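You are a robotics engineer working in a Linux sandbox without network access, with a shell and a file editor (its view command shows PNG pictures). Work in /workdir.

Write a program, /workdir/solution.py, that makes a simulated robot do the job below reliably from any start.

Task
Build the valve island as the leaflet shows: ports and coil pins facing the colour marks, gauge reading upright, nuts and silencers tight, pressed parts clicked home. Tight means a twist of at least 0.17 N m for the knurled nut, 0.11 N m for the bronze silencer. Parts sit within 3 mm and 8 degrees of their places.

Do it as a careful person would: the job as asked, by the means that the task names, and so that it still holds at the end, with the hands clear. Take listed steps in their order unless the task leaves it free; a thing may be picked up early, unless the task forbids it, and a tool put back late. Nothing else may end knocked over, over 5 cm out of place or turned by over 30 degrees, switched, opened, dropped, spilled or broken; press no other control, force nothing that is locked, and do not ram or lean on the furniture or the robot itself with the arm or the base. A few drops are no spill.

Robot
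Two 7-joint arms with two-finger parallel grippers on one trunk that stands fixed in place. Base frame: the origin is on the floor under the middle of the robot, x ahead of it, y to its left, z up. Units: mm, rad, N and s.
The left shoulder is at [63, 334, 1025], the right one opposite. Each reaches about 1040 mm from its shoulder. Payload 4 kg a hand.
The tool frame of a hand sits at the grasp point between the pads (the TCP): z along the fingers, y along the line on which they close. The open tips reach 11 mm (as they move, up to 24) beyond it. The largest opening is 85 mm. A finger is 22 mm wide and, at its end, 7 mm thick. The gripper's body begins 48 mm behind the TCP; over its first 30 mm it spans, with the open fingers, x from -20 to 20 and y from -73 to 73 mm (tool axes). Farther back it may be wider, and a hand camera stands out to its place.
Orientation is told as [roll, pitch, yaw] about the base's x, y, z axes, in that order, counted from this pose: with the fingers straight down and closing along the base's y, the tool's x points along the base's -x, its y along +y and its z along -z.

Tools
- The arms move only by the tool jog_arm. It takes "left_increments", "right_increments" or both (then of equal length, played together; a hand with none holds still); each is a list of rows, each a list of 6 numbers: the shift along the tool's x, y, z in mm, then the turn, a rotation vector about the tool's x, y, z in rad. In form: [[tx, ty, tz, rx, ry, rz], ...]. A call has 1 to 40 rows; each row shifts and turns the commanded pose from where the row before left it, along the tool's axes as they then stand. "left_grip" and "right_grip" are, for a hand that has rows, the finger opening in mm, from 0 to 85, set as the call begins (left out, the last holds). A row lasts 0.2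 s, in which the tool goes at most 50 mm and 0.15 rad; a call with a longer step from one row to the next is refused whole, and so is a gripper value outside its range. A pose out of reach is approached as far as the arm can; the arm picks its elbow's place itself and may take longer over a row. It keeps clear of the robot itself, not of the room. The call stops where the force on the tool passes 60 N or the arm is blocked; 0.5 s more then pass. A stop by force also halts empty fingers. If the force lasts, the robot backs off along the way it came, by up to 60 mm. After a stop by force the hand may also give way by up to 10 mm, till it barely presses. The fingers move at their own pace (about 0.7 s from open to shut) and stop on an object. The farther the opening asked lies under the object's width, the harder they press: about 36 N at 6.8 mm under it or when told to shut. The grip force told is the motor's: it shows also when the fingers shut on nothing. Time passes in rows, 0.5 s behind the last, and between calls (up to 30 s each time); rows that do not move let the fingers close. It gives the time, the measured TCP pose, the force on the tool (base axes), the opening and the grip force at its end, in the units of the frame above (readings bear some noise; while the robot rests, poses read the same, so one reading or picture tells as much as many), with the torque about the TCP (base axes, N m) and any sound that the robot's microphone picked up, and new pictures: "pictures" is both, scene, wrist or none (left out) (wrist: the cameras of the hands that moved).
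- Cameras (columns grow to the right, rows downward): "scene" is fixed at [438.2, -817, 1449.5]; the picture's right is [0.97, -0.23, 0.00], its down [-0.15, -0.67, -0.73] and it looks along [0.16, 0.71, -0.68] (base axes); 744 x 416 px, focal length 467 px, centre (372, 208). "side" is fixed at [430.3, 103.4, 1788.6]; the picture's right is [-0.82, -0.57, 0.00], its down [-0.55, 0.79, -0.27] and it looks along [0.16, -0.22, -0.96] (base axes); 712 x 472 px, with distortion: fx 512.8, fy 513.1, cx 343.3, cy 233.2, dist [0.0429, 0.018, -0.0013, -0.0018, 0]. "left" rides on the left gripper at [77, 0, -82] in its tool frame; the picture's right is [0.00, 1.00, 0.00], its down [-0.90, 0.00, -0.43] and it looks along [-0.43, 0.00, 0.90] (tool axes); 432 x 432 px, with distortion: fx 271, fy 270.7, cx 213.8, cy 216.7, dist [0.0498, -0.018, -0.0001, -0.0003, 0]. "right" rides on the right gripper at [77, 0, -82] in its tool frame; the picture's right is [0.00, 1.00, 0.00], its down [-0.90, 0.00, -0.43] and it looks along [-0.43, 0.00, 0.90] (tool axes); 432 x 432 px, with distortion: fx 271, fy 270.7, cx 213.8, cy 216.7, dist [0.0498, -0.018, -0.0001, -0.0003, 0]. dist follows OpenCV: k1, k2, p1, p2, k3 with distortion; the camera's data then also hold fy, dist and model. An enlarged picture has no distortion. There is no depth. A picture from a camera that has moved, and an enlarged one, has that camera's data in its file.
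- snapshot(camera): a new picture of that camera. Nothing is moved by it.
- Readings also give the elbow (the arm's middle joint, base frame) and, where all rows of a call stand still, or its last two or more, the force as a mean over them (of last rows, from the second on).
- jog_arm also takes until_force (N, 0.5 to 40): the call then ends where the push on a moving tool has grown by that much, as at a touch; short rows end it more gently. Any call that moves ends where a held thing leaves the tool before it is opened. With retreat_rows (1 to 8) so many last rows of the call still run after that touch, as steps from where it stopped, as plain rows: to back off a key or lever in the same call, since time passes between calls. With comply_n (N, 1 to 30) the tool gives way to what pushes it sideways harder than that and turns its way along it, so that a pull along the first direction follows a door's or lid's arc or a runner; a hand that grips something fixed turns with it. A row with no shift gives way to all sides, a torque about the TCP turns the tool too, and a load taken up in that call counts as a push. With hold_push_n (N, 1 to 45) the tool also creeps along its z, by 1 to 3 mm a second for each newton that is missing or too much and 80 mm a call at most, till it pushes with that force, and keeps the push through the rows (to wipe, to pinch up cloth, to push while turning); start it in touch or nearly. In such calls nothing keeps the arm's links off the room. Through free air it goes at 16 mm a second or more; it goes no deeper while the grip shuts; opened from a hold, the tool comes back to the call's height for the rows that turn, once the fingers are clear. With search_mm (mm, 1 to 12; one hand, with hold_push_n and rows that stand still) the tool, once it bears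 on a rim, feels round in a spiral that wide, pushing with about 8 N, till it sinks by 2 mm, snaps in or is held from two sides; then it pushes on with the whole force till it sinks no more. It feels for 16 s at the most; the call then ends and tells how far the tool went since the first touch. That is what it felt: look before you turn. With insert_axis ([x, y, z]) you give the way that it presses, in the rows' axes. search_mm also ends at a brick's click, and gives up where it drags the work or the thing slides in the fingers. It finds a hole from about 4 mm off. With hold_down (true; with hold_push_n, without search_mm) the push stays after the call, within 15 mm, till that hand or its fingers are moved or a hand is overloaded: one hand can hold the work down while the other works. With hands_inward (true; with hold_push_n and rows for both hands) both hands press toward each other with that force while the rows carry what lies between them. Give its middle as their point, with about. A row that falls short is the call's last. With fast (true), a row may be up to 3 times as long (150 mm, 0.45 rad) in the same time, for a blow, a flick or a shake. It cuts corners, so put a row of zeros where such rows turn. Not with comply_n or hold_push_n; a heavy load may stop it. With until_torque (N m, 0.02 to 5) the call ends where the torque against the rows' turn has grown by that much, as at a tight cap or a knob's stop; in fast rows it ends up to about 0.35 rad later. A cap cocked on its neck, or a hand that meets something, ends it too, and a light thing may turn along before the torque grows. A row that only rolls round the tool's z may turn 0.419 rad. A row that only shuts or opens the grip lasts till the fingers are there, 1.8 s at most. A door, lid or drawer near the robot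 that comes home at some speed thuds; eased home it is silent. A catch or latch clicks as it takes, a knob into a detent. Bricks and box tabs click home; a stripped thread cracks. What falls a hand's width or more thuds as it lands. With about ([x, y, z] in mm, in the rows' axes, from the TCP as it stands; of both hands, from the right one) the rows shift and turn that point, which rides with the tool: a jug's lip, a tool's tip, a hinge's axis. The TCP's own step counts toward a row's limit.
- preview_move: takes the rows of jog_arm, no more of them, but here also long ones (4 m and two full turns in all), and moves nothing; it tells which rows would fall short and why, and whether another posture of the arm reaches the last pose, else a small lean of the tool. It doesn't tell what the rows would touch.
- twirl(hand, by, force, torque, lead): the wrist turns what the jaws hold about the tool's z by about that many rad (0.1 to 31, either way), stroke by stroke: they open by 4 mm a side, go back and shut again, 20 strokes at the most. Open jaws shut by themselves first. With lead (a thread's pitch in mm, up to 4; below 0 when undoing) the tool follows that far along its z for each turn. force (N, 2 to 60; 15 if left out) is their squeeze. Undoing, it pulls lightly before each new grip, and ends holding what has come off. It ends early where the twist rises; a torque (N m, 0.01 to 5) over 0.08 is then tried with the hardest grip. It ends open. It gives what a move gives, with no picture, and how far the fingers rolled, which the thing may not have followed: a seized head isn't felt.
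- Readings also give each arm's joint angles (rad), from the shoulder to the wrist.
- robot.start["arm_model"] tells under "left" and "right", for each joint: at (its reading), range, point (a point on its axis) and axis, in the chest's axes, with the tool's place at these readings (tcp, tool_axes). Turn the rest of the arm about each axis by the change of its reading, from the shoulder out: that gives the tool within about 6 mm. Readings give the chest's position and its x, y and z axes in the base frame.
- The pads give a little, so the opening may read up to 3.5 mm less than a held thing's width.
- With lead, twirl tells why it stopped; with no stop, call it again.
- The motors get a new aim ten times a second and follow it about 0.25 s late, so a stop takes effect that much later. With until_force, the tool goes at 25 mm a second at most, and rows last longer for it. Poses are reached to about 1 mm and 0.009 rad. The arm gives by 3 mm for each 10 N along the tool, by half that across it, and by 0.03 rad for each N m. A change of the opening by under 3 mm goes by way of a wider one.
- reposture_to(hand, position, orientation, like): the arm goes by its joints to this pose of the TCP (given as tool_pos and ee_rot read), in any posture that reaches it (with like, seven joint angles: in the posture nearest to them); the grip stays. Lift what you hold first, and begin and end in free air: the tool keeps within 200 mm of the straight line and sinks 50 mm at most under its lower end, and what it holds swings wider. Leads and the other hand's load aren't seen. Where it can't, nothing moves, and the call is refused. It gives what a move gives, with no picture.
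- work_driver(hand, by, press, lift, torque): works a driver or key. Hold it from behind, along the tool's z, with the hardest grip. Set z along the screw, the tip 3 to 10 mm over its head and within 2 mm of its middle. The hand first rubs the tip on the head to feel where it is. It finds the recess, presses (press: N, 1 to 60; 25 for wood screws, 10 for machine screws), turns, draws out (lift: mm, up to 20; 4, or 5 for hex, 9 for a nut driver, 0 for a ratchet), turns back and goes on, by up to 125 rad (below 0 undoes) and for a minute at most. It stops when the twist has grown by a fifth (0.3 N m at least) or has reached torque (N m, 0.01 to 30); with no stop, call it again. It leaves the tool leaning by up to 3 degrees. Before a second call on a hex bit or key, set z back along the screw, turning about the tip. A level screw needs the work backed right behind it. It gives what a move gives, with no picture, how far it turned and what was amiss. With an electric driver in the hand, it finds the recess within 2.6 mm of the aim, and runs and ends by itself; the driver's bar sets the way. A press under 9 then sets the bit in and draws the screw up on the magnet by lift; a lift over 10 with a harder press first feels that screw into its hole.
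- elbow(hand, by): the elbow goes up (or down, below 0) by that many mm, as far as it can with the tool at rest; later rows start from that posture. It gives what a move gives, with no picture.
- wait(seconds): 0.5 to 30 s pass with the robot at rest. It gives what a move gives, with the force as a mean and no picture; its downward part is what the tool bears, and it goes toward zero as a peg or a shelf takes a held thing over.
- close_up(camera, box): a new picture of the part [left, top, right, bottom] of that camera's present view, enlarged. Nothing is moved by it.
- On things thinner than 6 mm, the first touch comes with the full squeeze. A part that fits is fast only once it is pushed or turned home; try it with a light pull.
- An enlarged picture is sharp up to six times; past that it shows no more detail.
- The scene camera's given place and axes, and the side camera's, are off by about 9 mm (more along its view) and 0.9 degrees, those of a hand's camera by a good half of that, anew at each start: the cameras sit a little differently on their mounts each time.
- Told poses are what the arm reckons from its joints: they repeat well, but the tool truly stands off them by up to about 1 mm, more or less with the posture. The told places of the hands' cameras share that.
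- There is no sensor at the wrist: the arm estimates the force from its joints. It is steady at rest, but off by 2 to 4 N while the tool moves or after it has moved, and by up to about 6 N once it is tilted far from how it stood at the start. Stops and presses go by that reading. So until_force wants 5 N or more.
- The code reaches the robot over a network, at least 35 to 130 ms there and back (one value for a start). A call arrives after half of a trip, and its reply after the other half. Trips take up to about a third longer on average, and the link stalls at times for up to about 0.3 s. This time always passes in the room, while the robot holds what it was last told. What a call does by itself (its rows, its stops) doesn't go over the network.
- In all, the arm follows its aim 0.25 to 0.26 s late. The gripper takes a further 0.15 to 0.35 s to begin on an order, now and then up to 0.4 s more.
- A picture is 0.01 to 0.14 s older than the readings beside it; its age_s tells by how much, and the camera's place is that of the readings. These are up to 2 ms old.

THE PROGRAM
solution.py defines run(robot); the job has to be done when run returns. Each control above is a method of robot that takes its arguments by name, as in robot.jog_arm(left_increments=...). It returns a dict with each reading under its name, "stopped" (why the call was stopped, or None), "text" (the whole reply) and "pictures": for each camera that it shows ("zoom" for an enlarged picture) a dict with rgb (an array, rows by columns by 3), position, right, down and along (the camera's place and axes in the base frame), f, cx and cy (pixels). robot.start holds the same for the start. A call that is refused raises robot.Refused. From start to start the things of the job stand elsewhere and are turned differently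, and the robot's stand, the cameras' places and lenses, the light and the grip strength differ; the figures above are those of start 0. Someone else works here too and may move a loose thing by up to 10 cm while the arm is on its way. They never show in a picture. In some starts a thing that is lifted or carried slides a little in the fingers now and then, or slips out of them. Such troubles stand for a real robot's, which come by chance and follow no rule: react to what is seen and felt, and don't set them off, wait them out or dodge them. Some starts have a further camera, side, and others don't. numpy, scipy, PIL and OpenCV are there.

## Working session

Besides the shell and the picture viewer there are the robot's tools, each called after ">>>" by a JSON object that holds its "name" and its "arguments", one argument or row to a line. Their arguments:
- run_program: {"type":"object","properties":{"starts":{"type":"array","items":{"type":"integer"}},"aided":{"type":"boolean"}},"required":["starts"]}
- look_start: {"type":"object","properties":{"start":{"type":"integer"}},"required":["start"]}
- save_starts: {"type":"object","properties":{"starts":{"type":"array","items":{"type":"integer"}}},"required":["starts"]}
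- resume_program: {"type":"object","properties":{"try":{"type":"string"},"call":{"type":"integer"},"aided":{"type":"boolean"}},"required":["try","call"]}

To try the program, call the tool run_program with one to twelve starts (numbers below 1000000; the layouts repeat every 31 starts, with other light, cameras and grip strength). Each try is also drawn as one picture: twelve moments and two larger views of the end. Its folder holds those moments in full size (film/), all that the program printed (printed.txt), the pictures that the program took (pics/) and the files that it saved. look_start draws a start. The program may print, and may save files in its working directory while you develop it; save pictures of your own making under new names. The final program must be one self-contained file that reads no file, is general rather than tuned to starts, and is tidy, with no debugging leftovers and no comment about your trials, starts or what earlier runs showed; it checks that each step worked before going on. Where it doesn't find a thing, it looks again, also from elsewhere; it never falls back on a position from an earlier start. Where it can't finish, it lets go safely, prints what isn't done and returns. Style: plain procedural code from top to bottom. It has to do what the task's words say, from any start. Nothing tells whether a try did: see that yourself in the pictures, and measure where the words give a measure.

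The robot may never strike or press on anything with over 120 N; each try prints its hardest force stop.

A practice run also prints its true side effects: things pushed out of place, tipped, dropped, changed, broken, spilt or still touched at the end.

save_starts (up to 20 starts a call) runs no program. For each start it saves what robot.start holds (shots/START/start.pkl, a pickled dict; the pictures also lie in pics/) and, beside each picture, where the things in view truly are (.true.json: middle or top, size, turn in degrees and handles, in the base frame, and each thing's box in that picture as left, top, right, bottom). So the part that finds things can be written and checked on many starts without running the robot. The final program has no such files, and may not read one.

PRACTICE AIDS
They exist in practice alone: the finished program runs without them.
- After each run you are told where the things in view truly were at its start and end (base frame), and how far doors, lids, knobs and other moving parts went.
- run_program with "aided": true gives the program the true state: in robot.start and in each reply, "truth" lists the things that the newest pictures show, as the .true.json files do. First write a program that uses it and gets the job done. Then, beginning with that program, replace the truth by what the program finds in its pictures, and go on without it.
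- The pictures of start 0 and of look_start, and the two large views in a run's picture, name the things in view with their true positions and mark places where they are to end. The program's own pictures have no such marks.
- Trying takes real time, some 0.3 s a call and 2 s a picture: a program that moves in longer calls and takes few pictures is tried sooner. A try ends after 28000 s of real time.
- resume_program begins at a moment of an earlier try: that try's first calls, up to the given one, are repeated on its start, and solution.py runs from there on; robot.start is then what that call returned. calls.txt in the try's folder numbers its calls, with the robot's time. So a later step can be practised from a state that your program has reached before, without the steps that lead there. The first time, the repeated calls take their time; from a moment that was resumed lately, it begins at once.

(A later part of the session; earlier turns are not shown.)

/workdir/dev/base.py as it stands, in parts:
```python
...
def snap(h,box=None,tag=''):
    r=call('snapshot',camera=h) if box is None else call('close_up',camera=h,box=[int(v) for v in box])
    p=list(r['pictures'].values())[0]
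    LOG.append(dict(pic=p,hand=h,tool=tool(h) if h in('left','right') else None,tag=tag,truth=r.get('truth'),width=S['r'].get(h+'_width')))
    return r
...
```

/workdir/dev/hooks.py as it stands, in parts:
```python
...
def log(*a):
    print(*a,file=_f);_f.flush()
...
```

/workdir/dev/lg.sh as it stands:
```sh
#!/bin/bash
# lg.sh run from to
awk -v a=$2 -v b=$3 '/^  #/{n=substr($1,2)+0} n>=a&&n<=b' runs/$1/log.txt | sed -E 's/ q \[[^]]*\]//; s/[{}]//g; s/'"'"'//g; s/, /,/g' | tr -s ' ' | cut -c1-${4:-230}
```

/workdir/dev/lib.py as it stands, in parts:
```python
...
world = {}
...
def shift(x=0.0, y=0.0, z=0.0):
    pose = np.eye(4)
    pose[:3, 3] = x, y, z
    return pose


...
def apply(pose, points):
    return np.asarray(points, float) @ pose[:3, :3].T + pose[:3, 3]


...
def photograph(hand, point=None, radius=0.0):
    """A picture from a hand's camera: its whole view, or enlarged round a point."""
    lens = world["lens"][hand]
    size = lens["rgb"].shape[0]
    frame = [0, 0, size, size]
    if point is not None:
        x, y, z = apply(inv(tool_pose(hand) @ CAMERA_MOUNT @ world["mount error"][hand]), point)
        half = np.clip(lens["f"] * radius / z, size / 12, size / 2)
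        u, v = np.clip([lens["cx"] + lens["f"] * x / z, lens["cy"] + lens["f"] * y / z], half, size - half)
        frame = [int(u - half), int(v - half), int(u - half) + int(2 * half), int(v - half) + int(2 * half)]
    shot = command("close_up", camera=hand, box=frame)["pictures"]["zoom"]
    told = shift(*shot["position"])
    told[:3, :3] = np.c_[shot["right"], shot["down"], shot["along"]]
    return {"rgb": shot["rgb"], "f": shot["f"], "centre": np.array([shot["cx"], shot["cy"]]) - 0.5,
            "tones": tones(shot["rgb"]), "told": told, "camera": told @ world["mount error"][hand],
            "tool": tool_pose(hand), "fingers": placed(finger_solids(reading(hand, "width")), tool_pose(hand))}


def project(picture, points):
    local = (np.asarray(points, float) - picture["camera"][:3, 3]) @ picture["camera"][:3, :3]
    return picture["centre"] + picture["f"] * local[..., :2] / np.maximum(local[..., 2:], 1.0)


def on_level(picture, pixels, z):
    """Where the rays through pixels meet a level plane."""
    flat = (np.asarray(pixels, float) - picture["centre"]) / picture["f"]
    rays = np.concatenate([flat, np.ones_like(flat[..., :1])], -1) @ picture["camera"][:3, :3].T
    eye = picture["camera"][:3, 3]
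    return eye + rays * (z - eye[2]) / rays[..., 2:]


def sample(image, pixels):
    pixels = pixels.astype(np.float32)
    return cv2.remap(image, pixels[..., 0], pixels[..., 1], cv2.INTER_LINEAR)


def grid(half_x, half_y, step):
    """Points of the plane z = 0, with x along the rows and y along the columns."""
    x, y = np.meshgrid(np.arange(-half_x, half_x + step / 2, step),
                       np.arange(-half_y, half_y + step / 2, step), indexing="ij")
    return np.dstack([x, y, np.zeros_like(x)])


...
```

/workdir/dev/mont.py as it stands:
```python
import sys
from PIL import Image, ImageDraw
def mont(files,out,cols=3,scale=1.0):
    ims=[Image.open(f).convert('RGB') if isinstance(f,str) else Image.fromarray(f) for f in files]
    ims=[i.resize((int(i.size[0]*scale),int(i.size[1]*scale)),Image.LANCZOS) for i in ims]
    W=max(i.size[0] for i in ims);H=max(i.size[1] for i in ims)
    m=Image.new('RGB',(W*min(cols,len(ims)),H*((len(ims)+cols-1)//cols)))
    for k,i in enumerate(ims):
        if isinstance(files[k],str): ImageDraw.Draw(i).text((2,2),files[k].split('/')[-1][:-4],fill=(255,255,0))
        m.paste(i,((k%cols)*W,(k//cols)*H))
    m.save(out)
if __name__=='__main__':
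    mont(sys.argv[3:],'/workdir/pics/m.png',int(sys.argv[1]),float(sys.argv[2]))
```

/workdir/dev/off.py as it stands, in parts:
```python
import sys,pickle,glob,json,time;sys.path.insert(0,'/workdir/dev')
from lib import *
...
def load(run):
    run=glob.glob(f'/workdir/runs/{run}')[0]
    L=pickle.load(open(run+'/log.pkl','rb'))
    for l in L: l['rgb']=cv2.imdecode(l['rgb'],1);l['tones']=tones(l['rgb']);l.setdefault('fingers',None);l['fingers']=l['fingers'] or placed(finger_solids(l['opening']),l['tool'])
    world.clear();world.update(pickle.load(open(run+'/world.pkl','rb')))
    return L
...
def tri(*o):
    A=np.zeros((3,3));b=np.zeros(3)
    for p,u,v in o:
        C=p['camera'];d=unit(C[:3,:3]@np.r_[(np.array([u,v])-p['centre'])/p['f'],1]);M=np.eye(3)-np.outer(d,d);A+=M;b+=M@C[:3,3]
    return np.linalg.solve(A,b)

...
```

```bash
cd /workdir && grep -n "== STEP" runs/013_start3/log.txt | tail -6; awk '/== STEP 9/{p=1} p' runs/013_start3/log.txt | grep -E "^(>> (sits|LEG|stroke|touch|search|in hand)|==)"  | head -90 | cut -c1-130
```

```text
312:== STEP 9 nut call 238 t 453.6 real 659 parts 16
353:== STEP 10 nut call 270 t 522.6 real 746 parts 16
393:== STEP 11 nut call 301 t 587.8 real 829 parts 16
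433:== STEP 12 nut call 332 t 654.6 real 921 parts 16
528:== STEP 13 silencer call 412 t 813.4 real 1129 parts 16
612:== STEP 14 silencer call 482 t 947.6 real 1310 parts 16
== STEP 9 nut call 238 t 453.6 real 659 parts 16
>> LEG nut left c0.1 w24 o38/38 -30/10>10/10  [565.55  15.02 740.1 ] tilt0 score0.53
>> in hand nut 0.68 [-0.87 -0.3  -0.65] [-0.02  0.81  0.  ]
>> touch [-0.26 -0.38  6.83 -0.   -0.   -0.  ]
>> stroke [24.4 24.8 24.4 23.2] 0.34
>> sits nut 0.84 [-0.04 -0.25 -0.15] [ 0.02 -0.08 -0.  ]
== STEP 10 nut call 270 t 522.6 real 746 parts 16
>> LEG nut left c0.1 w24 o38/38 -20/20>0/20  [573.82 114.77 740.1 ] tilt0 score0.49
>> in hand nut 0.78 [ 0.69 -0.34 -0.4 ] [-0.01  1.07 -0.  ]
>> touch [ 0.21 -0.17  7.2   0.    0.   -0.01]
>> stroke [24.8 24.8 23.6 23.6] 0.29
>> sits nut 0.83 [ 0.33 -0.01 -0.1 ] [ 0.01 -0.02  0.  ]
== STEP 11 nut call 301 t 587.8 real 829 parts 16
>> LEG nut left c0.7 w24 o38/38 -70/30>0/30  [ 461.49 -200.24  740.1 ] tilt0 score0.45
>> in hand nut 0.76 [-0.17 -0.25 -0.27] [-0.02  0.86 -0.  ]
>> touch [ 0.04 -0.31  8.11 -0.    0.   -0.  ]
>> stroke [24.8 24.4 23.2 24. ] 0.32
>> sits nut 0.84 [ 0.31 -0.07  0.  ] [ 0.06 -0.   -0.  ]
== STEP 12 nut call 332 t 654.6 real 921 parts 16
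>> LEG nut right c0.7 w24 o38/38 60/20>50/20  [ 621.46 -197.26  740.1 ] tilt0 score0.57
>> in hand nut 0.81 [ 0.32 -0.17 -0.37] [-0.    1.08 -0.  ]
>> touch [-0.22  0.04  7.4  -0.   -0.    0.  ]
>> stroke [23.2 23.2 24.8 24.4] 0.05
>> stroke [24.8 23.2 24.8 24.4] 0.03
>> stroke [24.8 23.2 24.8 24.4] -0.06
>> stroke [24.8 23.2 24.8 24.4] 0.0
>> stroke [24.8 23.2 24.8 24.8] 0.07
>> stroke [24.8 23.2 24.8 24.8] 0.12
>> stroke [24.8 23.2 24.8 24.8] 0.28
>> sits nut 0.86 [0.24 0.02 0.03] [-0.01 -0.06  0.  ]
== STEP 13 silencer call 412 t 813.4 real 1129 parts 16
>> LEG silencer right c0.1 w19 o33/33 20/20>40/20  [ 554.7 -179.4  740. ] tilt0 score0.53
>> in hand silencer 0.59 [ 0.97 -0.21 -0.07] [ 0.06  1.05 -0.01]
>> touch [ 0.05  0.    5.67 -0.01 -0.    0.  ]
>> stroke [21.6 22.4 22.8 21.2] 0.03
>> stroke [20.4 22.4 22.8 21.2] -0.09
>> stroke [20.4 22.4 22.8 21.2] -0.07
>> stroke [20.4 22.4 22.8 21.2] -0.05
>> stroke [20.4 22.4 22.8 21.2] -0.14
>> stroke [20.4 22.4 22.8 21.2] 0.15
>> sits silencer 0.7 [0.62 0.36 0.07] [ 0.25 -0.46  0.  ]
== STEP 14 silencer call 482 t 947.6 real 1310 parts 16
>> LEG silencer right c0.1 w19 o33/33 10/10>40/10  [ 487.2 -282.2  740. ] tilt0 score0.54
>> in hand silencer 0.58 [ 0.6  -0.6  -0.63] [ 0.19  2.58 -0.01]
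>> touch [ 0.27 -0.12  6.35 -0.01 -0.    0.  ]
>> stroke [22.  22.8 22.8 20.8] -0.06
>> stroke [20.8 22.8 22.8 20.8] -0.05
>> stroke [20.8 22.8 22.8 20.8] -0.09
>> stroke [20.8 22.8 22.8 21.2] -0.03
>> stroke [20.8 22.8 22.8 20.8] -0.09
>> stroke [20.8 22.8 22.8 21.2] -0.08
>> stroke [20.8 22.8 22.8 20.8] -0.08
>> stroke [20.8 22.8 22.8 20.8] -0.04
>> stroke [20.8 22.8 22.8 20.8] -0.07
>> sits silencer 0.69 [0.39 0.36 0.1 ] [ 0.15 -0.27 -0.  ]
>> LEG silencer right c0.1 w19 o33/33 20/10>40/10  [642.91 -87.29 767.85] tilt0 score0.56
>> LEG silencer right c0.1 w19 o33/33 20/10>40/10  [642.63 -87.82 775.93] tilt0 score0.54
>> LEG silencer right c0.1 w19 o33/33 20/10>40/10  [642.57 -87.52 775.93] tilt0 score0.55
>> LEG silencer right c0.1 w19 o33/33 20/10>40/10  [642.48 -87.5  775.93] tilt0 score0.57
>> LEG silencer right c0.1 w19 o33/33 20/10>40/10  [642.42 -87.51 775.93] tilt0 score0.55
>> LEG silencer right c0.1 w19 o33/33 20/10>40/10  [642.51 -87.39 775.93] tilt0 score0.55
>> LEG silencer right c0.1 w19 o33/33 20/10>40/10  [642.65 -87.54 775.93] tilt0 score0.57
>> LEG silencer right c0.1 w19 o33/33 20/10>40/10  [642.43 -87.83 775.93] tilt0 score0.56
>> LEG silencer right c0.1 w19 o33/33 20/10>40/10  [642.46 -87.63 775.93] tilt0 score0.56
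>> LEG silencer right c0.1 w19 o33/33 20/10>40/10  [642.32 -87.58 775.93] tilt0 score0.56
>> LEG silencer right c0.1 w19 o33/33 20/10>40/10  [642.51 -87.73 775.93] tilt0 score0.56
```

```bash
cd /workdir && dev/lg.sh 013_start3 505 522 200 | cut -d' ' -f2- | sed 's/screw_home.//; s/fit_load.//'; echo; dev/lg.sh 013_start15 336 350 200 | cut -d' ' -f2- | sed 's/screw_home.//; s/fit_load.//'; for s in 2 5 8 9; do echo $s; grep -E "^>> stroke" runs/013_start$s/log.txt | cut -c10- | tr '\n' ' '; echo; done
```

```text
#505 roll_down right: 40,right_grip: 21.0 t 991.1 [647.3,-87.6,817.4] 20/25 F [-3.5,0.9,0.9] M 0.11 w 21.6 1.7 el 1278 
#506 roll_down right: 28,right_grip: 21.0 t 997.2 [636.8,-90.3,817.5] 20/25 F [-2.4,0.1,0.7] M 0.02 w 21.2 0.0 el 1287 
#507 tighten_once/set_fingers right: 1,right_grip: 33.0 t 998.4 [636.8,-90.3,817.5] 20/25 F [-2.2,0.1,0.6] M -0.01 w 33.2 0.0 el 1287 
#508 tighten_once/move right: 6 t 1000.1 [639.5,-91.2,804.5] 44/25 F [0.3,0.0,1.0] M 0.22 w 33.2 0.1 el 1239 
#509 tighten_once/set_fingers right: 1,right_grip: 0.0 t 1001.5 [638.7,-90.5,804.9] 44/25 F [-1.8,1.3,0.5] M 0.27 w 22.0 26.0 el 1238 
#510 tighten_once right: 6 t 1003.2 [637.8,-89.3,804.9] 28/25 F [-2.8,0.1,1.3] M 0.4 w 22.8 26.0 el 1272 
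#511 tighten_once right: 6 t 1005.0 [637.3,-88.3,804.6] 12/25 F [-1.4,1.4,1.5] M 0.25 w 22.8 25.8 el 1287 
#512 tighten_once right: 6 t 1006.7 [637.2,-87.0,805.0] -4/25 F [-2.4,-0.2,-0.1] M -0.08 w 20.8 26.4 el 1288 
#513 tighten_once/set_fingers right: 1,right_grip: 33.0 t 1007.9 [637.6,-86.6,804.3] -4/25 F [-0.7,-0.3,0.8] M -0.02 w 33.5 0.2 el 1289 
stroke [22. 22.8 22.8 20.8] -0.06
#514 tighten_once/set_fingers right: 1,right_grip: 33.0 t 1008.6 [637.5,-86.6,804.3] -4/25 F [-0.7,-0.4,0.8] M -0.02 w 33.5 0.2 el 1289 
#515 tighten_once/move right: 11 t 1011.4 [639.6,-91.8,804.3] 44/25 F [-0.9,-0.6,0.2] M 0.16 w 33.5 0.1 el 1236 
#516 tighten_once/set_fingers right: 1,right_grip: 0.0 t 1012.5 [638.4,-90.8,804.2] 44/25 F [-2.6,0.3,0.8] M 0.38 w 20.8 25.7 el 1236 
#517 tighten_once right: 6 t 1014.2 [639.4,-88.8,804.1] 28/25 F [-1.2,2.3,0.5] M 0.57 w 22.8 25.4 el 1270 
#518 tighten_once right: 6 t 1016.0 [638.0,-88.0,804.0] 12/25 F [-0.9,2.5,-0.2] M 0.34 w 22.8 26.3 el 1285 
#519 tighten_once right: 6 t 1017.7 [636.9,-86.8,803.9] -4/25 F [-2.1,1.5,1.3] M 0.08 w 20.8 25.7 el 1287 
#520 tighten_once/set_fingers right: 1,right_grip: 33.0 t 1018.9 [638.1,-87.7,804.0] -4/25 F [-0.5,-0.7,1.2] M 0.12 w 33.5 0.0 el 1287 
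stroke [20.8 22.8 22.8 20.8] -0.05
#521 tighten_once/set_fingers right: 1,right_grip: 33.0 t 1019.6 [638.0,-87.6,803.9] -4/25 F [-0.3,-0.8,1.5] M 0.13 w 33.5 0.0 el 1287 
#522 tighten_once/move right: 11 t 1022.4 [640.0,-91.7,804.8] 44/25 F [-0.7,0.4,0.3] M 0.17 w 33.5 0.0 el 1238 

#336 tighten_once left: 6 t 670.6 [621.4,129.1,862.7] -12/25 F [-1.0,-0.7,-4.1] M 0.29 w 23.2 23.7 el 1320 
#337 tighten_once left: 6 t 672.4 [622.0,130.2,862.7] -27/25 F [-0.2,-1.4,-2.8] M 0.32 w 24.4 23.6 el 1300 
#338 tighten_once left: 6 t 674.1 [622.9,131.2,862.8] -44/25 F [-1.5,-2.1,-1.1] M 0.13 w 24.9 23.8 el 1265 
#339 tighten_once/set_fingers left: 1,left_grip: 33.0 t 675.6 [623.0,131.7,862.3] -44/25 F [-0.3,0.4,-0.8] M -0.01 w 32.8 0.0 el 1265 
stroke [24.9 23.2 24.4 24.9] 0.15
#340 tighten_once/set_fingers left: 1,left_grip: 33.0 t 676.4 [623.0,131.7,862.3] -44/25 F [-0.4,0.3,-0.8] M 0.0 w 32.8 0.0 el 1265 
#341 tighten_once/move left: 11 t 679.1 [621.6,126.5,862.4] 4/25 F [0.2,2.2,-1.2] M 0.01 w 32.8 0.1 el 1323 
#342 tighten_once/set_fingers left: 1,left_grip: 0.0 t 680.2 [621.2,127.4,862.3] 4/25 F [-0.1,4.1,-0.3] M -0.03 w 24.9 24.0 el 1324 
#343 tighten_once left: 6 t 682.0 [621.3,128.8,862.5] -12/25 F [0.7,-0.7,-2.0] M 0.17 w 24.1 24.0 el 1318 
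#344 tighten_once left: 6 t 683.8 [622.2,130.0,862.5] -28/25 F [-1.6,-0.2,-2.7] M 0.18 w 24.4 23.9 el 1302 
#345 tighten_once left: 6 t 685.5 [622.5,131.5,862.7] -44/25 F [1.0,-0.9,-1.8] M 0.11 w 24.9 23.7 el 1265 
#346 tighten_once/set_fingers left: 1,left_grip: 33.0 t 687.0 [622.4,131.4,862.7] -44/25 F [1.3,-0.8,-1.8] M -0.01 w 32.8 0.0 el 1265 
stroke [24.9 24.1 24.4 24.9] 0.12
#347 tighten_once/set_fingers left: 1,left_grip: 33.0 t 687.8 [622.4,131.5,862.7] -44/25 F [1.1,-0.7,-1.8] M -0.03 w 32.8 0.1 el 1265 
#348 tighten_once/move left: 11 t 690.5 [621.8,126.6,861.9] 4/25 F [0.1,1.3,-0.9] M -0.06 w 32.8 0.1 el 1326 
#349 tighten_once/set_fingers left: 1,left_grip: 0.0 t 691.9 [622.0,127.9,861.9] 4/25 F [-0.3,0.7,-1.1] M 0.08 w 24.9 23.8 el 1326 
#350 tighten_once left: 6 t 693.6 [621.7,128.9,862.0] -12/25 F [-1.3,-0.7,-2.8] M -0.08 w 24.1 23.5 el 1320 
2
 [24.8 24.4 23.2 24. ] 0.25  [24.4 24.8 24.4 23.2] 0.38  [24.8 23.6 23.2 24.8] 0.36 
5
 [24.9 24.9 24.  23.1] 0.16  [23.1 24.  24.9 23.5] -0.16  [24.  24.  24.9 24. ] -0.07  [24.  24.  24.9 24. ] 0.26  [24.9 24.9 23.1 23.5] 0.55  [24.9 24.9 23.5 23.1] 0.6  [23.1 23.1 24.9 24.4] 0.37  [22.9 22.4 20.5 21.1] 0.44  [22.9 20.9 20.5 22.4] 0.34 
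8
 [24.8 24.8 24.  23.2] 0.42  [24.8 23.6 23.2 24.8] 0.24  [24.8 24.8 23.6 23.6] 0.35  [24.8 23.2 24.  24.8] 0.02  [24.8 24.4 24.  24.8] 0.26  [22.4 20.  20.8 18.8] 0.23  [21.2 20.4 22.4 18.8] 0.34 
9
 [24.8 23.1 23.1 24.8] 0.3  [24.8 23.1 23.6 24.8] 0.12  [24.8 24.5 23.1 24.8] 0.28  [24.5 23.1 23.6 24.8] 0.1  [24.8 24.5 23.6 24.8] 0.46 
```

```bash
cd /workdir && cat > dev/st.sh <<'E'
#!/bin/bash
# st.sh run step [width]: notes and stops of one step
awk -v s="$2" '/^== STEP/{p=($3==s)} p' runs/$1/log.txt | grep -E "^(>>|==)|STOP|close_up" | grep -vE "^>> (above|manifold)" | sed -E 's/ q \[[^]]*\]//; s/\{[^}]*\}//; s/ el [0-9]+//; s/\[.stopped in row ([0-9]+) \([a-z ]*\): (.{22}).*/r\1 \2/; s/ close_up//' | tr -s ' ' | awk '/ pic[0-9]+$/{printf "%s:%s ",$1,$NF;next}{print}' | cut -c1-${3:-150}
E
chmod +x dev/st.sh; dev/st.sh 013_start8 14; dev/st.sh 013_start5 8; dev/st.sh 013_start9 4;  dev/st.sh 013_start15 4; for s in 2 3 5 8 9 15; do grep "== STEP 0" runs/013_start$s/log.txt; done
```

```text
== STEP 14 silencer call 429 t 862.0 real 1133 parts 17
#432:pic84 >> LEG silencer right c24.8 w19 o24/33 -77/-0>-60/0 STAGE [ 744.77 -320.07 750.7 ] tilt90 score0.58
#436:pic85 >> confirm silencer 0.56 [-0.09 -0.3 -0. ]
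#443:pic86 >> LEG silencer right c22.3 w19 o33/33 -77/0>-60/0 STAGE [ 743.87 -319.68 750.7 ] tilt90 score0.51
#448:pic87 >> confirm silencer 0.54 [ 0.16 -0.46 -0. ]
#455:pic88 >> LEG silencer right c22.4 w19 o33/33 -76/0>60/0 STAGE [ 744.27 -320.08 750.7 ] tilt90 score0.51
#459:pic89 >> confirm silencer 0.52 [-1.08 1.05 0. ]
#467:pic90 >> LEG silencer right c22.5 w19 o33/33 -73/0>90/0 STAGE [ 744.88 -318.57 750.7 ] tilt90 score0.51
#471:pic91 >> confirm silencer 0.52 [-0.04 -0.04 0. ]
#480:pic92 >> LEG silencer right c22.3 w19 o33/33 -72/0>60/0 STAGE [ 745.62 -318.83 750.7 ] tilt90 score0.50
#483:pic93 >> confirm silencer 0.51 [ 0.1 -0.66 -0. ]
#490:pic94 >> LEG silencer right c22.3 w19 o41/33 -87/0>90/0 STAGE [ 745.57 -319.55 750.7 ] tilt90 score0.50
#494:pic95 >> confirm silencer 0.58 [-0.47 0.39 0. ]
#498:pic96 >> in hand silencer 0.6 [-1.37 0.82 -4.16] [ 0.12 -0.44 0.2 ]
#505:pic97 >> LEG silencer right c5.1 w19 o33/33 -92/-40>30/50 [561.08 28.94 750.74] tilt90 score0.36
#509:pic98 >> confirm silencer 0.58 [-0.44 -1.23 -0. ]
#513:pic99 >> in hand silencer 0.59 [ 0.2 -0.39 -0.35] [ 0.07 -0.57 -0.05]
 #515 fit_load/lead_in/feel_way t 1137.1 [669.9, -188.2, 814.5] -0/50 F [-2.9, 0.2, 3.4] M 0.17 w 17.6 38.2 STOP r3 the force on the tool 
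>> touch [-1.51 -0.23 9.17 -0. -0. -0. ]
>> search [-1.11 -0.06 8.94 0. -0.02 -0.07]
 #518 carry/travel/move t 1157.2 [659.9, -191.2, 845.8] -3/50 F [0.2, 1.5, 2.3] M -0.1 w 0.0 30.3 STOP r4 the held thing left th
#524:pic100 #527:pic101 >> LEG silencer right c0.1 w19 o33/33 10/10>30/10 [ 691.2 -188.6 776.42] tilt0 score0.54
#530:pic102 >> confirm silencer 0.54 [ 1.19 0.34 -0. ]
#534:pic103 >> in hand silencer 0.58 [-0.46 0.37 -4.15] [ 0.01 -1.97 0. ]
 #538 fit_load/lead_in/feel_way t 1193.6 [690.6, -188.4, 823.4] -0/8 F [0.2, 1.9, 2.7] M -0.02 w 18.0 38.0 STOP r6 the force on the tool 
>> touch [ 0.03 0.37 5.64 0. 0. -0. ]
>> stroke [21.2 20.4 22.4 18.8] 0.34
#558:pic104 >> sits silencer 0.65 [-0.16 -0.02 -0.03] [ 0.14 -0.37 -0. ]
== STEP 8 coil call 194 t 335.5 real 447 parts 17
#198:pic53 >> LEG coil left c10.2 w22 o36/36 40/0>-90/-0 STAGE [740.63 212.15 740.1 ] tilt0 score0.52
#201:pic54 >> confirm coil 0.73 [ 0.92 -0.92 0. ]
#205:pic55 >> in hand coil 0.62 [ 0.95 -0.15 0.82] [-0.22 1.27 -0.14]
 #207 put_down/feel_way t 367.4 [555.8, 2.3, 774.1] -90/1 F [0.7, 0.0, 1.7] M -0.15 w 22.0 40.5 STOP r9 the force on the tool 
#213:pic56 >> LEG coil right c1.2 w22 o36/36 91/20>0/20 [555.92 1.4 740.1 ] tilt0 score0.52
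#216:pic57 >> confirm coil 0.01 [-0.57 0.57 -0. ]
#219:pic58 #222:pic59 >> LEG coil right c1.3 w22 o36/36 90/20>0/20 [596.96 -45.85 740.1 ] tilt0 score0.49
#225:pic60 >> confirm coil 0.71 [-0.12 0.55 0. ]
#229:pic61 >> in hand coil 0.65 [-0.17 0.07 1.12] [-0.06 0.94 0.05]
 #232 fit_load/lead_in/feel_way t 406.3 [720.3, -30.4, 836.6] -0/21 F [-0.2, 0.0, 0.3] M 0.26 w 22.0 40.8 STOP r18 the force on the tool 
>> touch [ 0.01 -0.08 1.45 -0. -0. -0. ]
#237:pic62 >> sits coil 0.82 [-0.41 -0.59 0.77] [-0.17 0.45 -0.13]
== STEP 4 plate call 130 t 238.4 real 285 parts 17
#133:pic37 >> LEG plate right c2.1 w60 o74/74 72/10>90/10 [414.81 -77.88 740.1 ] tilt0 score0.57
#136:pic38 >> confirm plate 0.67 [ 0.01 0.22 -0. ]
#140:pic39 >> in hand plate 0.87 [-2.64 0. -6.92] [ 0.02 25.28 0.07]
>> touch [ 0.59 -0.37 1.64 -0. -0. -0. ]
 #143 fit_load/press_home/feel_way t 260.1 [618.5, -91.0, 805.4] 90/35 F [-0.7, -1.1, -1.6] M 0.06 w 60.0 38.5 STOP r7 the force on the tool 
>> press False [ 0.97 -1.11 1.25 0. -0. 0. ]
 #144 fit_load/press_home/feel_way t 262.1 [618.6, -90.4, 805.8] 90/35 F [-1.3, -1.9, -0.5] M 0.02 w 60.0 39.1 STOP r7 the force on the tool 
>> press False [ 0.88 -0.51 1.65 0. 0.01 -0. ]
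#148:pic40 >> in hand plate 0.64 [-0.15 -0. 0.75] [0.02 0.41 0.01]
#155:pic41 >> LEG plate right c2.3 w30 o44/39 -0/20>-0/20 [ 471.09 -239. 740.22] tilt0 score0.58
#160:pic42 >> confirm plate 0.83 [-0.06 -0.06 -0. ]
#164:pic43 >> in hand plate 0.93 [-0.11 0.58 -0.87] [ 0.04 0.25 -0. ]
 #170 fit_load/lead_in/feel_way t 301.0 [608.2, -83.7, 804.4] 0/20 F [-1.8, -0.2, -3.4] M 0.06 w 29.9 38.9 STOP ['heard: snap', "stopped in row 7 (rig
>> touch [-0.24 0.09 -0.58 0. 0. 0. ]
#175:pic44 >> sits plate 0.98 [-0.09 -0.07 -1.02] [0.06 0.15 0.01]
== STEP 4 plate call 123 t 263.3 real 353 parts 17
#127:pic37 >> LEG plate right c1.7 w60 o74/74 5/10>90/10 [ 421.91 -305.34 740.1 ] tilt0 score0.46
#130:pic38 >> confirm plate 0.6 [ 0.83 -0.3 -0. ]
#134:pic39 >> in hand plate 0.8 [ 3.12 -0.07 1.6 ] [-0.08 25.24 -0.15]
 #136 fit_load/lead_in/feel_way t 284.3 [619.4, -42.0, 805.7] 91/35 F [0.8, 2.4, -1.7] M 0.29 w 59.9 23.8 STOP r4 the force on the tool 
>> touch [ 0.11 -0.18 11.8 -0. -0. 0. ]
 #137 fit_load/lead_in t 295.9 [617.6, -43.9, 801.2] 90/36 F [0.2, 3.7, -1.0] M 0.03 w 59.9 23.5 STOP ['the right tool went since the first touch: [-2
>> search [-1.52 -1.9 7.38 0.01 -0. -0.01]
#140:pic40 >> in hand plate 0.76 [-0.77 -0.12 1.1 ] [-0.01 1.34 0.05]
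 #143 fit_load/lead_in/feel_way t 302.1 [618.9, -42.1, 804.2] 90/37 F [0.2, 2.3, -0.7] M 0.13 w 59.9 23.5 STOP r4 the force on the tool 
>> touch [-0.25 -0.77 11.47 0.01 0. -0. ]
 #144 fit_load/lead_in t 317.2 [617.4, -42.0, 797.9] 90/37 F [0.9, 2.7, -0.1] M 0.05 w 59.9 23.8 STOP ['the right tool went since the first touch: [-1
>> search [-1.57 -0.61 5.21 0.01 -0.01 -0.01]
#147:pic41 >> in hand plate 0.75 [ 0.14 -0.39 -0.77] [ 0.02 -1.4 0.17]
 #153 fit_load/lead_in/feel_way t 326.9 [617.8, -41.2, 797.6] 90/35 F [0.0, 1.9, -0.6] M -0.03 w 59.9 23.9 STOP r6 the force on the tool 
>> touch [-0.73 -0.22 3.85 0. -0. 0.01]
 #154 fit_load/press_home/feel_way t 329.0 [617.8, -41.2, 797.6] 90/35 F [-0.7, 2.0, -0.9] M 0.07 w 59.9 23.8 STOP r8 the force on the tool 
>> press False [-0.73 -0.22 3.85 0. -0. 0.01]
 #155 fit_load/press_home/feel_way t 330.9 [618.1, -41.2, 797.6] 90/35 F [-0.4, 1.6, -0.9] M 0.02 w 59.9 23.8 STOP r7 the force on the tool 
>> press False [-0.43 -0.22 3.85 0. -0. 0.01]
#159:pic42 >> in hand plate 0.82 [-0.04 -0.13 -0.34] [-0.02 -0.55 -0.03]
 #161 clear_hand/put_down/feel_way t 340.5 [487.1, 63.7, 761.8] 90/35 F [-0.4, 2.7, -0.3] M 0.14 w 59.9 23.7 STOP r8 the force on the tool 
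#167:pic43 >> LEG plate left c2.0 w30 o44/44 0/20>0/20 [487.23 68.87 740.11] tilt0 score0.54
#171:pic44 >> confirm plate 0.81 [ 0.02 0.03 -0. ]
#175:pic45 >> in hand plate 0.86 [-0.95 -0.21 -1.66] [-0.03 0.71 0.03]
 #178 fit_load/lead_in/feel_way t 368.2 [610.1, -33.7, 806.2] -0/21 F [-1.7, 1.8, 0.2] M -0.06 w 30.0 24.4 STOP r7 the force on the tool 
>> touch [ 0.32 0.18 0.39 -0. -0. -0. ]
 #179 fit_load/press_home/feel_way t 370.4 [609.8, -33.9, 804.7] 0/21 F [-2.0, 1.1, -0.2] M 0.07 w 30.0 23.9 STOP ['heard: snap', "stopped in row 8 (l
>> press True [ 0.11 -0. -1.08 -0. -0. 0. ]
#184:pic46 >> sits plate 0.98 [ 0.14 0.09 -0.99] [-0.03 0.13 -0.07]
== STEP 0 red valve call 48 t 74.7 real 113 parts 17
== STEP 0 red valve call 73 t 182.9 real 318 parts 16
== STEP 0 red valve call 47 t 73.2 real 109 parts 17
== STEP 0 red valve call 47 t 77.0 real 125 parts 17
== STEP 0 red valve call 49 t 77.6 real 102 parts 17
== STEP 0 red valve call 49 t 76.1 real 99 parts 17
```

```bash
cd /workdir && cat > dev/pv.py <<'E'
"""pv.py size run:i,j,k ... : montage of logged pictures"""
import sys;sys.path.insert(0,'/workdir/dev')
from off import *
n=int(sys.argv[1]);ims=[]
for a in sys.argv[2:]:
    run,ix=a.split(':');L=pickle.load(open(f'/workdir/runs/{run}/log.pkl','rb'))
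    for i in ix.split(','):
        im=cv2.resize(cv2.imdecode(L[int(i)]['rgb'],1),(n,n),interpolation=cv2.INTER_AREA)
        cv2.putText(im,run[4:]+':'+i,(3,14),0,.45,(255,255,0));ims.append(im)
mont(ims,'/workdir/pics/m.png',min(len(ims),1500//n))
E
python3 dev/pv.py 370 013_start9:38,39,40 013_start15:39 013_start8:84,85,86,96; dev/lg.sh 013_start8 435 453 170 | grep -E "feel_way|set_fingers"| cut -d' ' -f2- | sed 's/fetch.//'
```

```text
#437 pick_up/feel_way right: 8,until_force: 10 t 896.2 [736.4,-300.1,770.2] -77/-0 F [0.9,2.7,2.6] M 0.03 w 24.4 0.1 el 1219 
#438 pick_up/set_fingers right: 1,right_grip: 0.0 t 897.4 [736.3,-300.0,770.3] -76/0 F [0.0,1.5,1.2] M 0.05 w 22.8 37.7 el 1220 
#439 pick_up/let_go/set_fingers right: 1,right_grip: 24.0 t 898.8 [736.3,-299.9,770.3] -76/0 F [0.2,1.9,1.4] M 0.03 w 24.4 0.0 el 1220 
#449 pick_up/feel_way right: 8,until_force: 10 t 935.9 [736.2,-300.1,771.2] -76/-0 F [-1.1,2.2,0.4] M -0.06 w 33.5 0.0 el 1210 
#450 pick_up/set_fingers right: 1,right_grip: 0.0 t 937.1 [736.1,-300.1,771.2] -76/-0 F [-0.9,2.0,0.0] M -0.06 w 22.8 37.4 el 1210 
#451 pick_up/let_go/set_fingers right: 1,right_grip: 33.0 t 938.4 [736.2,-300.1,771.2] -76/-0 F [-0.9,1.8,-0.4] M -0.04 w 33.5 0.0 el 1210 
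```

View /workdir/pics/m.png

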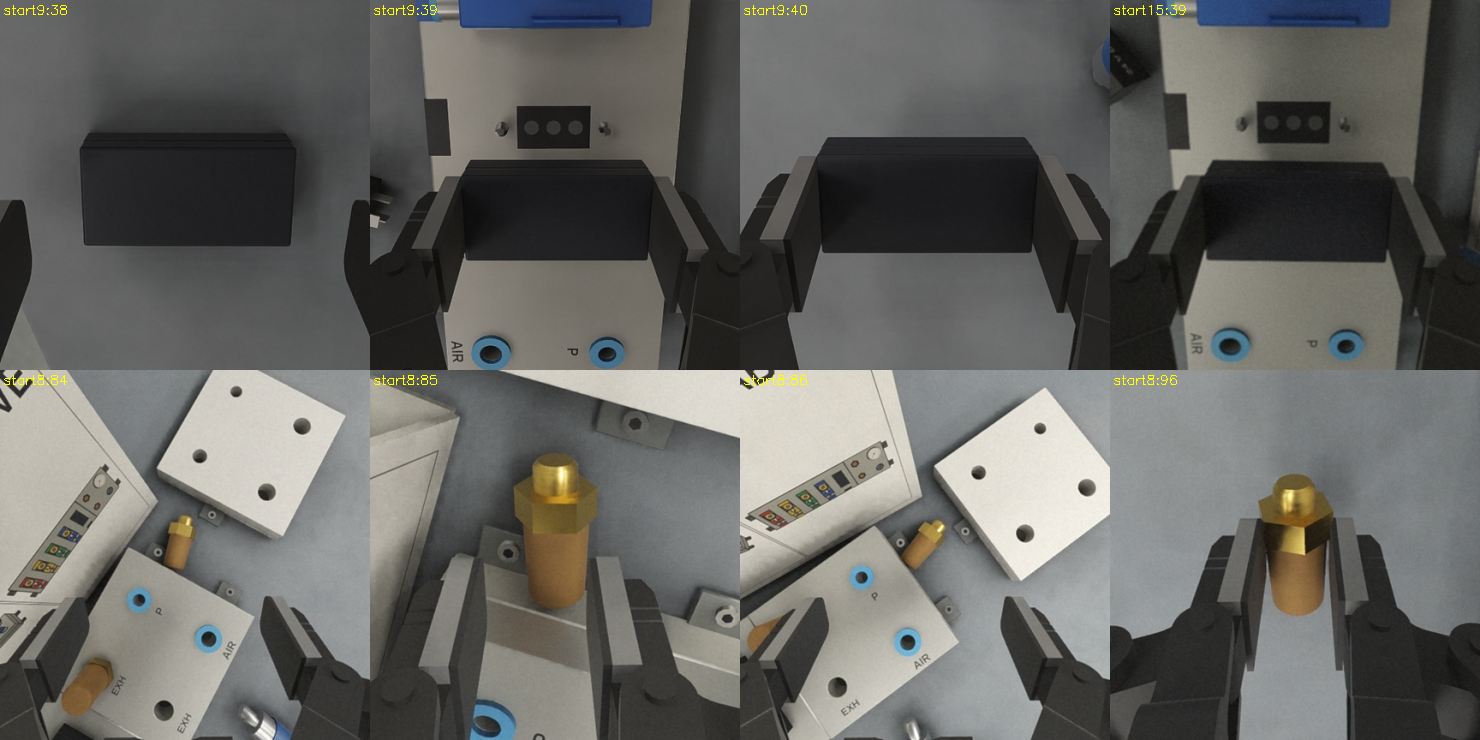

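```bash
cd /workdir && grep -A1 -E "#516 " runs/013_start8/log.txt | head -1 | sed 's/.*STOP//'; grep -E "search_mm" runs/013_start15/log.txt | head -2 | sed 's/.*STOP//'; cat > /tmp/a.py <<'E'
import sys;sys.path.insert(0,'/workdir/dev')
from off import *
S=pickle.load(open('runs/013_start3/snap.pkl','rb'))
w=pickle.loads(S[0][1]);print([p['kind'] for p in w['parts']])
L=load('013_start3');print([(i,l['tag'][:4]) for i,l in enumerate(L[:38])])
E
python3 /tmp/a.py; python3 dev/pv.py 370 013_start3:17,18,19,20,21,24,29,32
```

```text
  #516 fit_load/lead_in {'right': 3, 'hold_push_n': 8, 'search_mm': 3, 'insert_axis': [-0.8, -0.0, 0.6]} t 1154.3 [669.7, -186.9, 813.9] -4/51 F [1.9, 2.0, 2.0] M 0.09 w 17.6 38.0 q [ 1.   1.   0.8  2.   0.2 -0.5 -1. ] el 1251  ['the right tool went since the first touch: [-0.2, 1.3, -0.4]']
 ['the right tool went since the first touch: [-2.0, -1.8, -4.5]', 'stopped in row 3 (right hand): it sank and bears again, or is held from two sides; the commanded pose is now the measured one']
 ['the right tool went since the first touch: [-1.6, 1.0, -4.2]', 'stopped in row 3 (right hand): it sank and bears again, or is held from two sides; the commanded pose is now the measured one']
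['red valve', 'nut', 'yellow valve', 'coil', 'nut', 'blue valve', 'green valve', 'silencer', 'coupling', 'nut', 'coil', 'plate', 'silencer', 'coil', 'coil', 'nut']
[(0, 'find'), (1, 'cali'), (2, 'cali'), (3, 'cali'), (4, 'cali'), (5, 'cali'), (6, 'cali'), (7, 'surv'), (8, 'surv'), (9, 'surv'), (10, 'surv'), (11, 'cali'), (12, 'cali'), (13, 'cali'), (14, 'cali'), (15, 'cali'), (16, 'cali'), (17, 'surv'), (18, 'surv'), (19, 'surv'), (20, 'surv'), (21, 'surv'), (22, 'surv'), (23, 'surv'), (24, 'surv'), (25, 'surv'), (26, 'surv'), (27, 'surv'), (28, 'surv'), (29, 'surv'), (30, 'surv'), (31, 'surv'), (32, 'surv'), (33, 'look'), (34, 'pick'), (35, 'lead'), (36, 'look'), (37, 'look')]
```

View /workdir/pics/m.png

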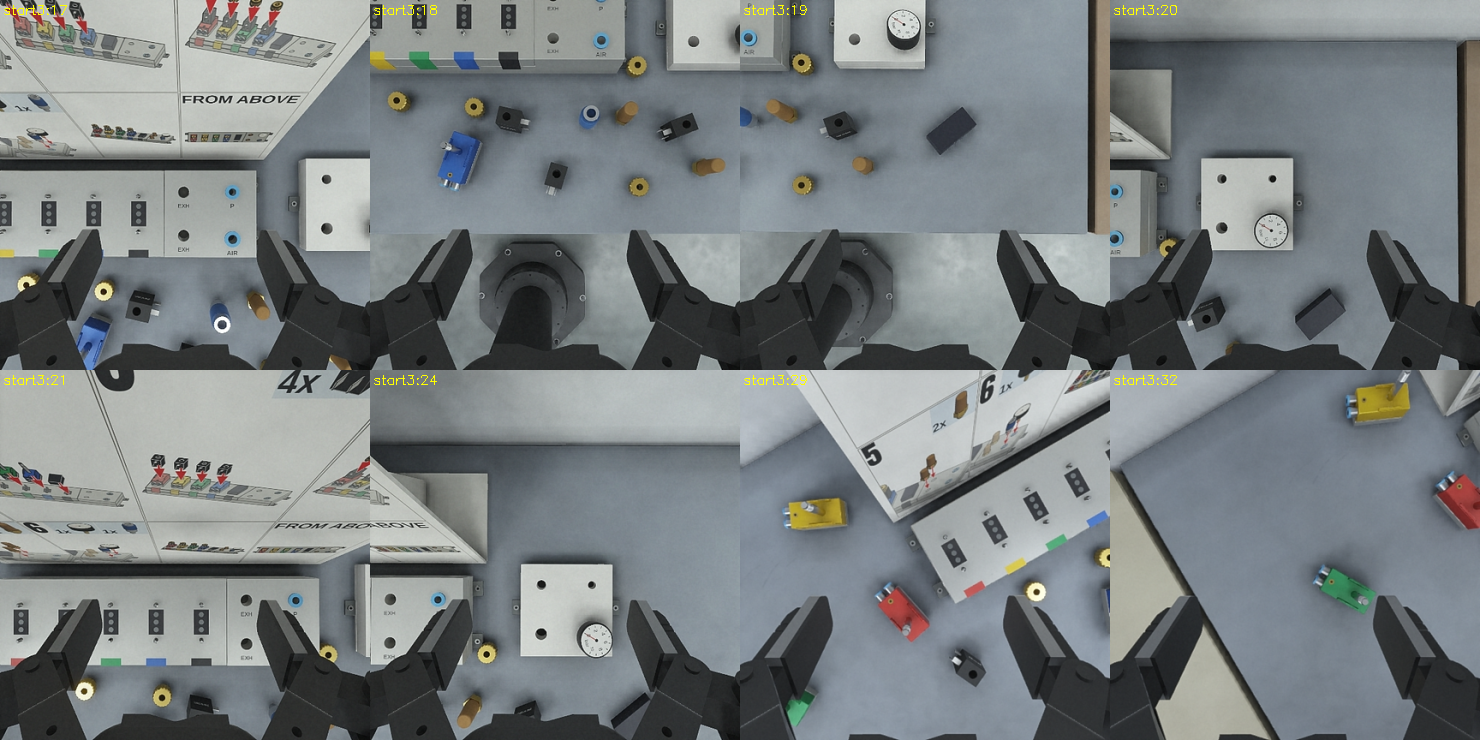

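```bash
cd /workdir && cat > /tmp/a.py <<'E'
import sys;sys.path.insert(0,'/workdir/dev')
from off import *
L=load('013_start3');k=432/370
b=tri((L[19],(903-740)*k,25*k),(L[20],(1271-1110)*k,231*k),(L[24],(596-370)*k,(641-370)*k));print(b,apply(inv(world['bench']),b))
for u,v in ((1222,178),(1272,178),(1222,228)): print(apply(inv(world['bench']),on_level(L[20],np.array([(u-1110)*k,v*k]),760)))
ims=[]
for s in range(16):
    st=pickle.load(open(f'shots/{s}/start.pkl','rb'));c=st['pictures']['scene']
    T=shift(*c['position']);T[:3,:3]=np.c_[c['right'],c['down'],c['along']]
    p={'camera':T,'f':c['f'],'centre':np.array([c['cx'],c['cy']])}
    g=grid(300,620,2.5)[::-1,::-1]+[680,-50,760]
    im=sample(c['rgb'],project(p,g));cv2.putText(im,str(s),(3,14),0,.5,(255,255,0));ims.append(im)
mont(ims[:15],'pics/m.png',3)
E
python3 /tmp/a.py
```

```text
[ 649.37 -332.48  785.06] [ -19.34 -406.71    9.13]
[  43.09 -342.49  -15.93]
[  42.95 -405.62  -15.93]
[ -19.93 -342.51  -15.93]
```

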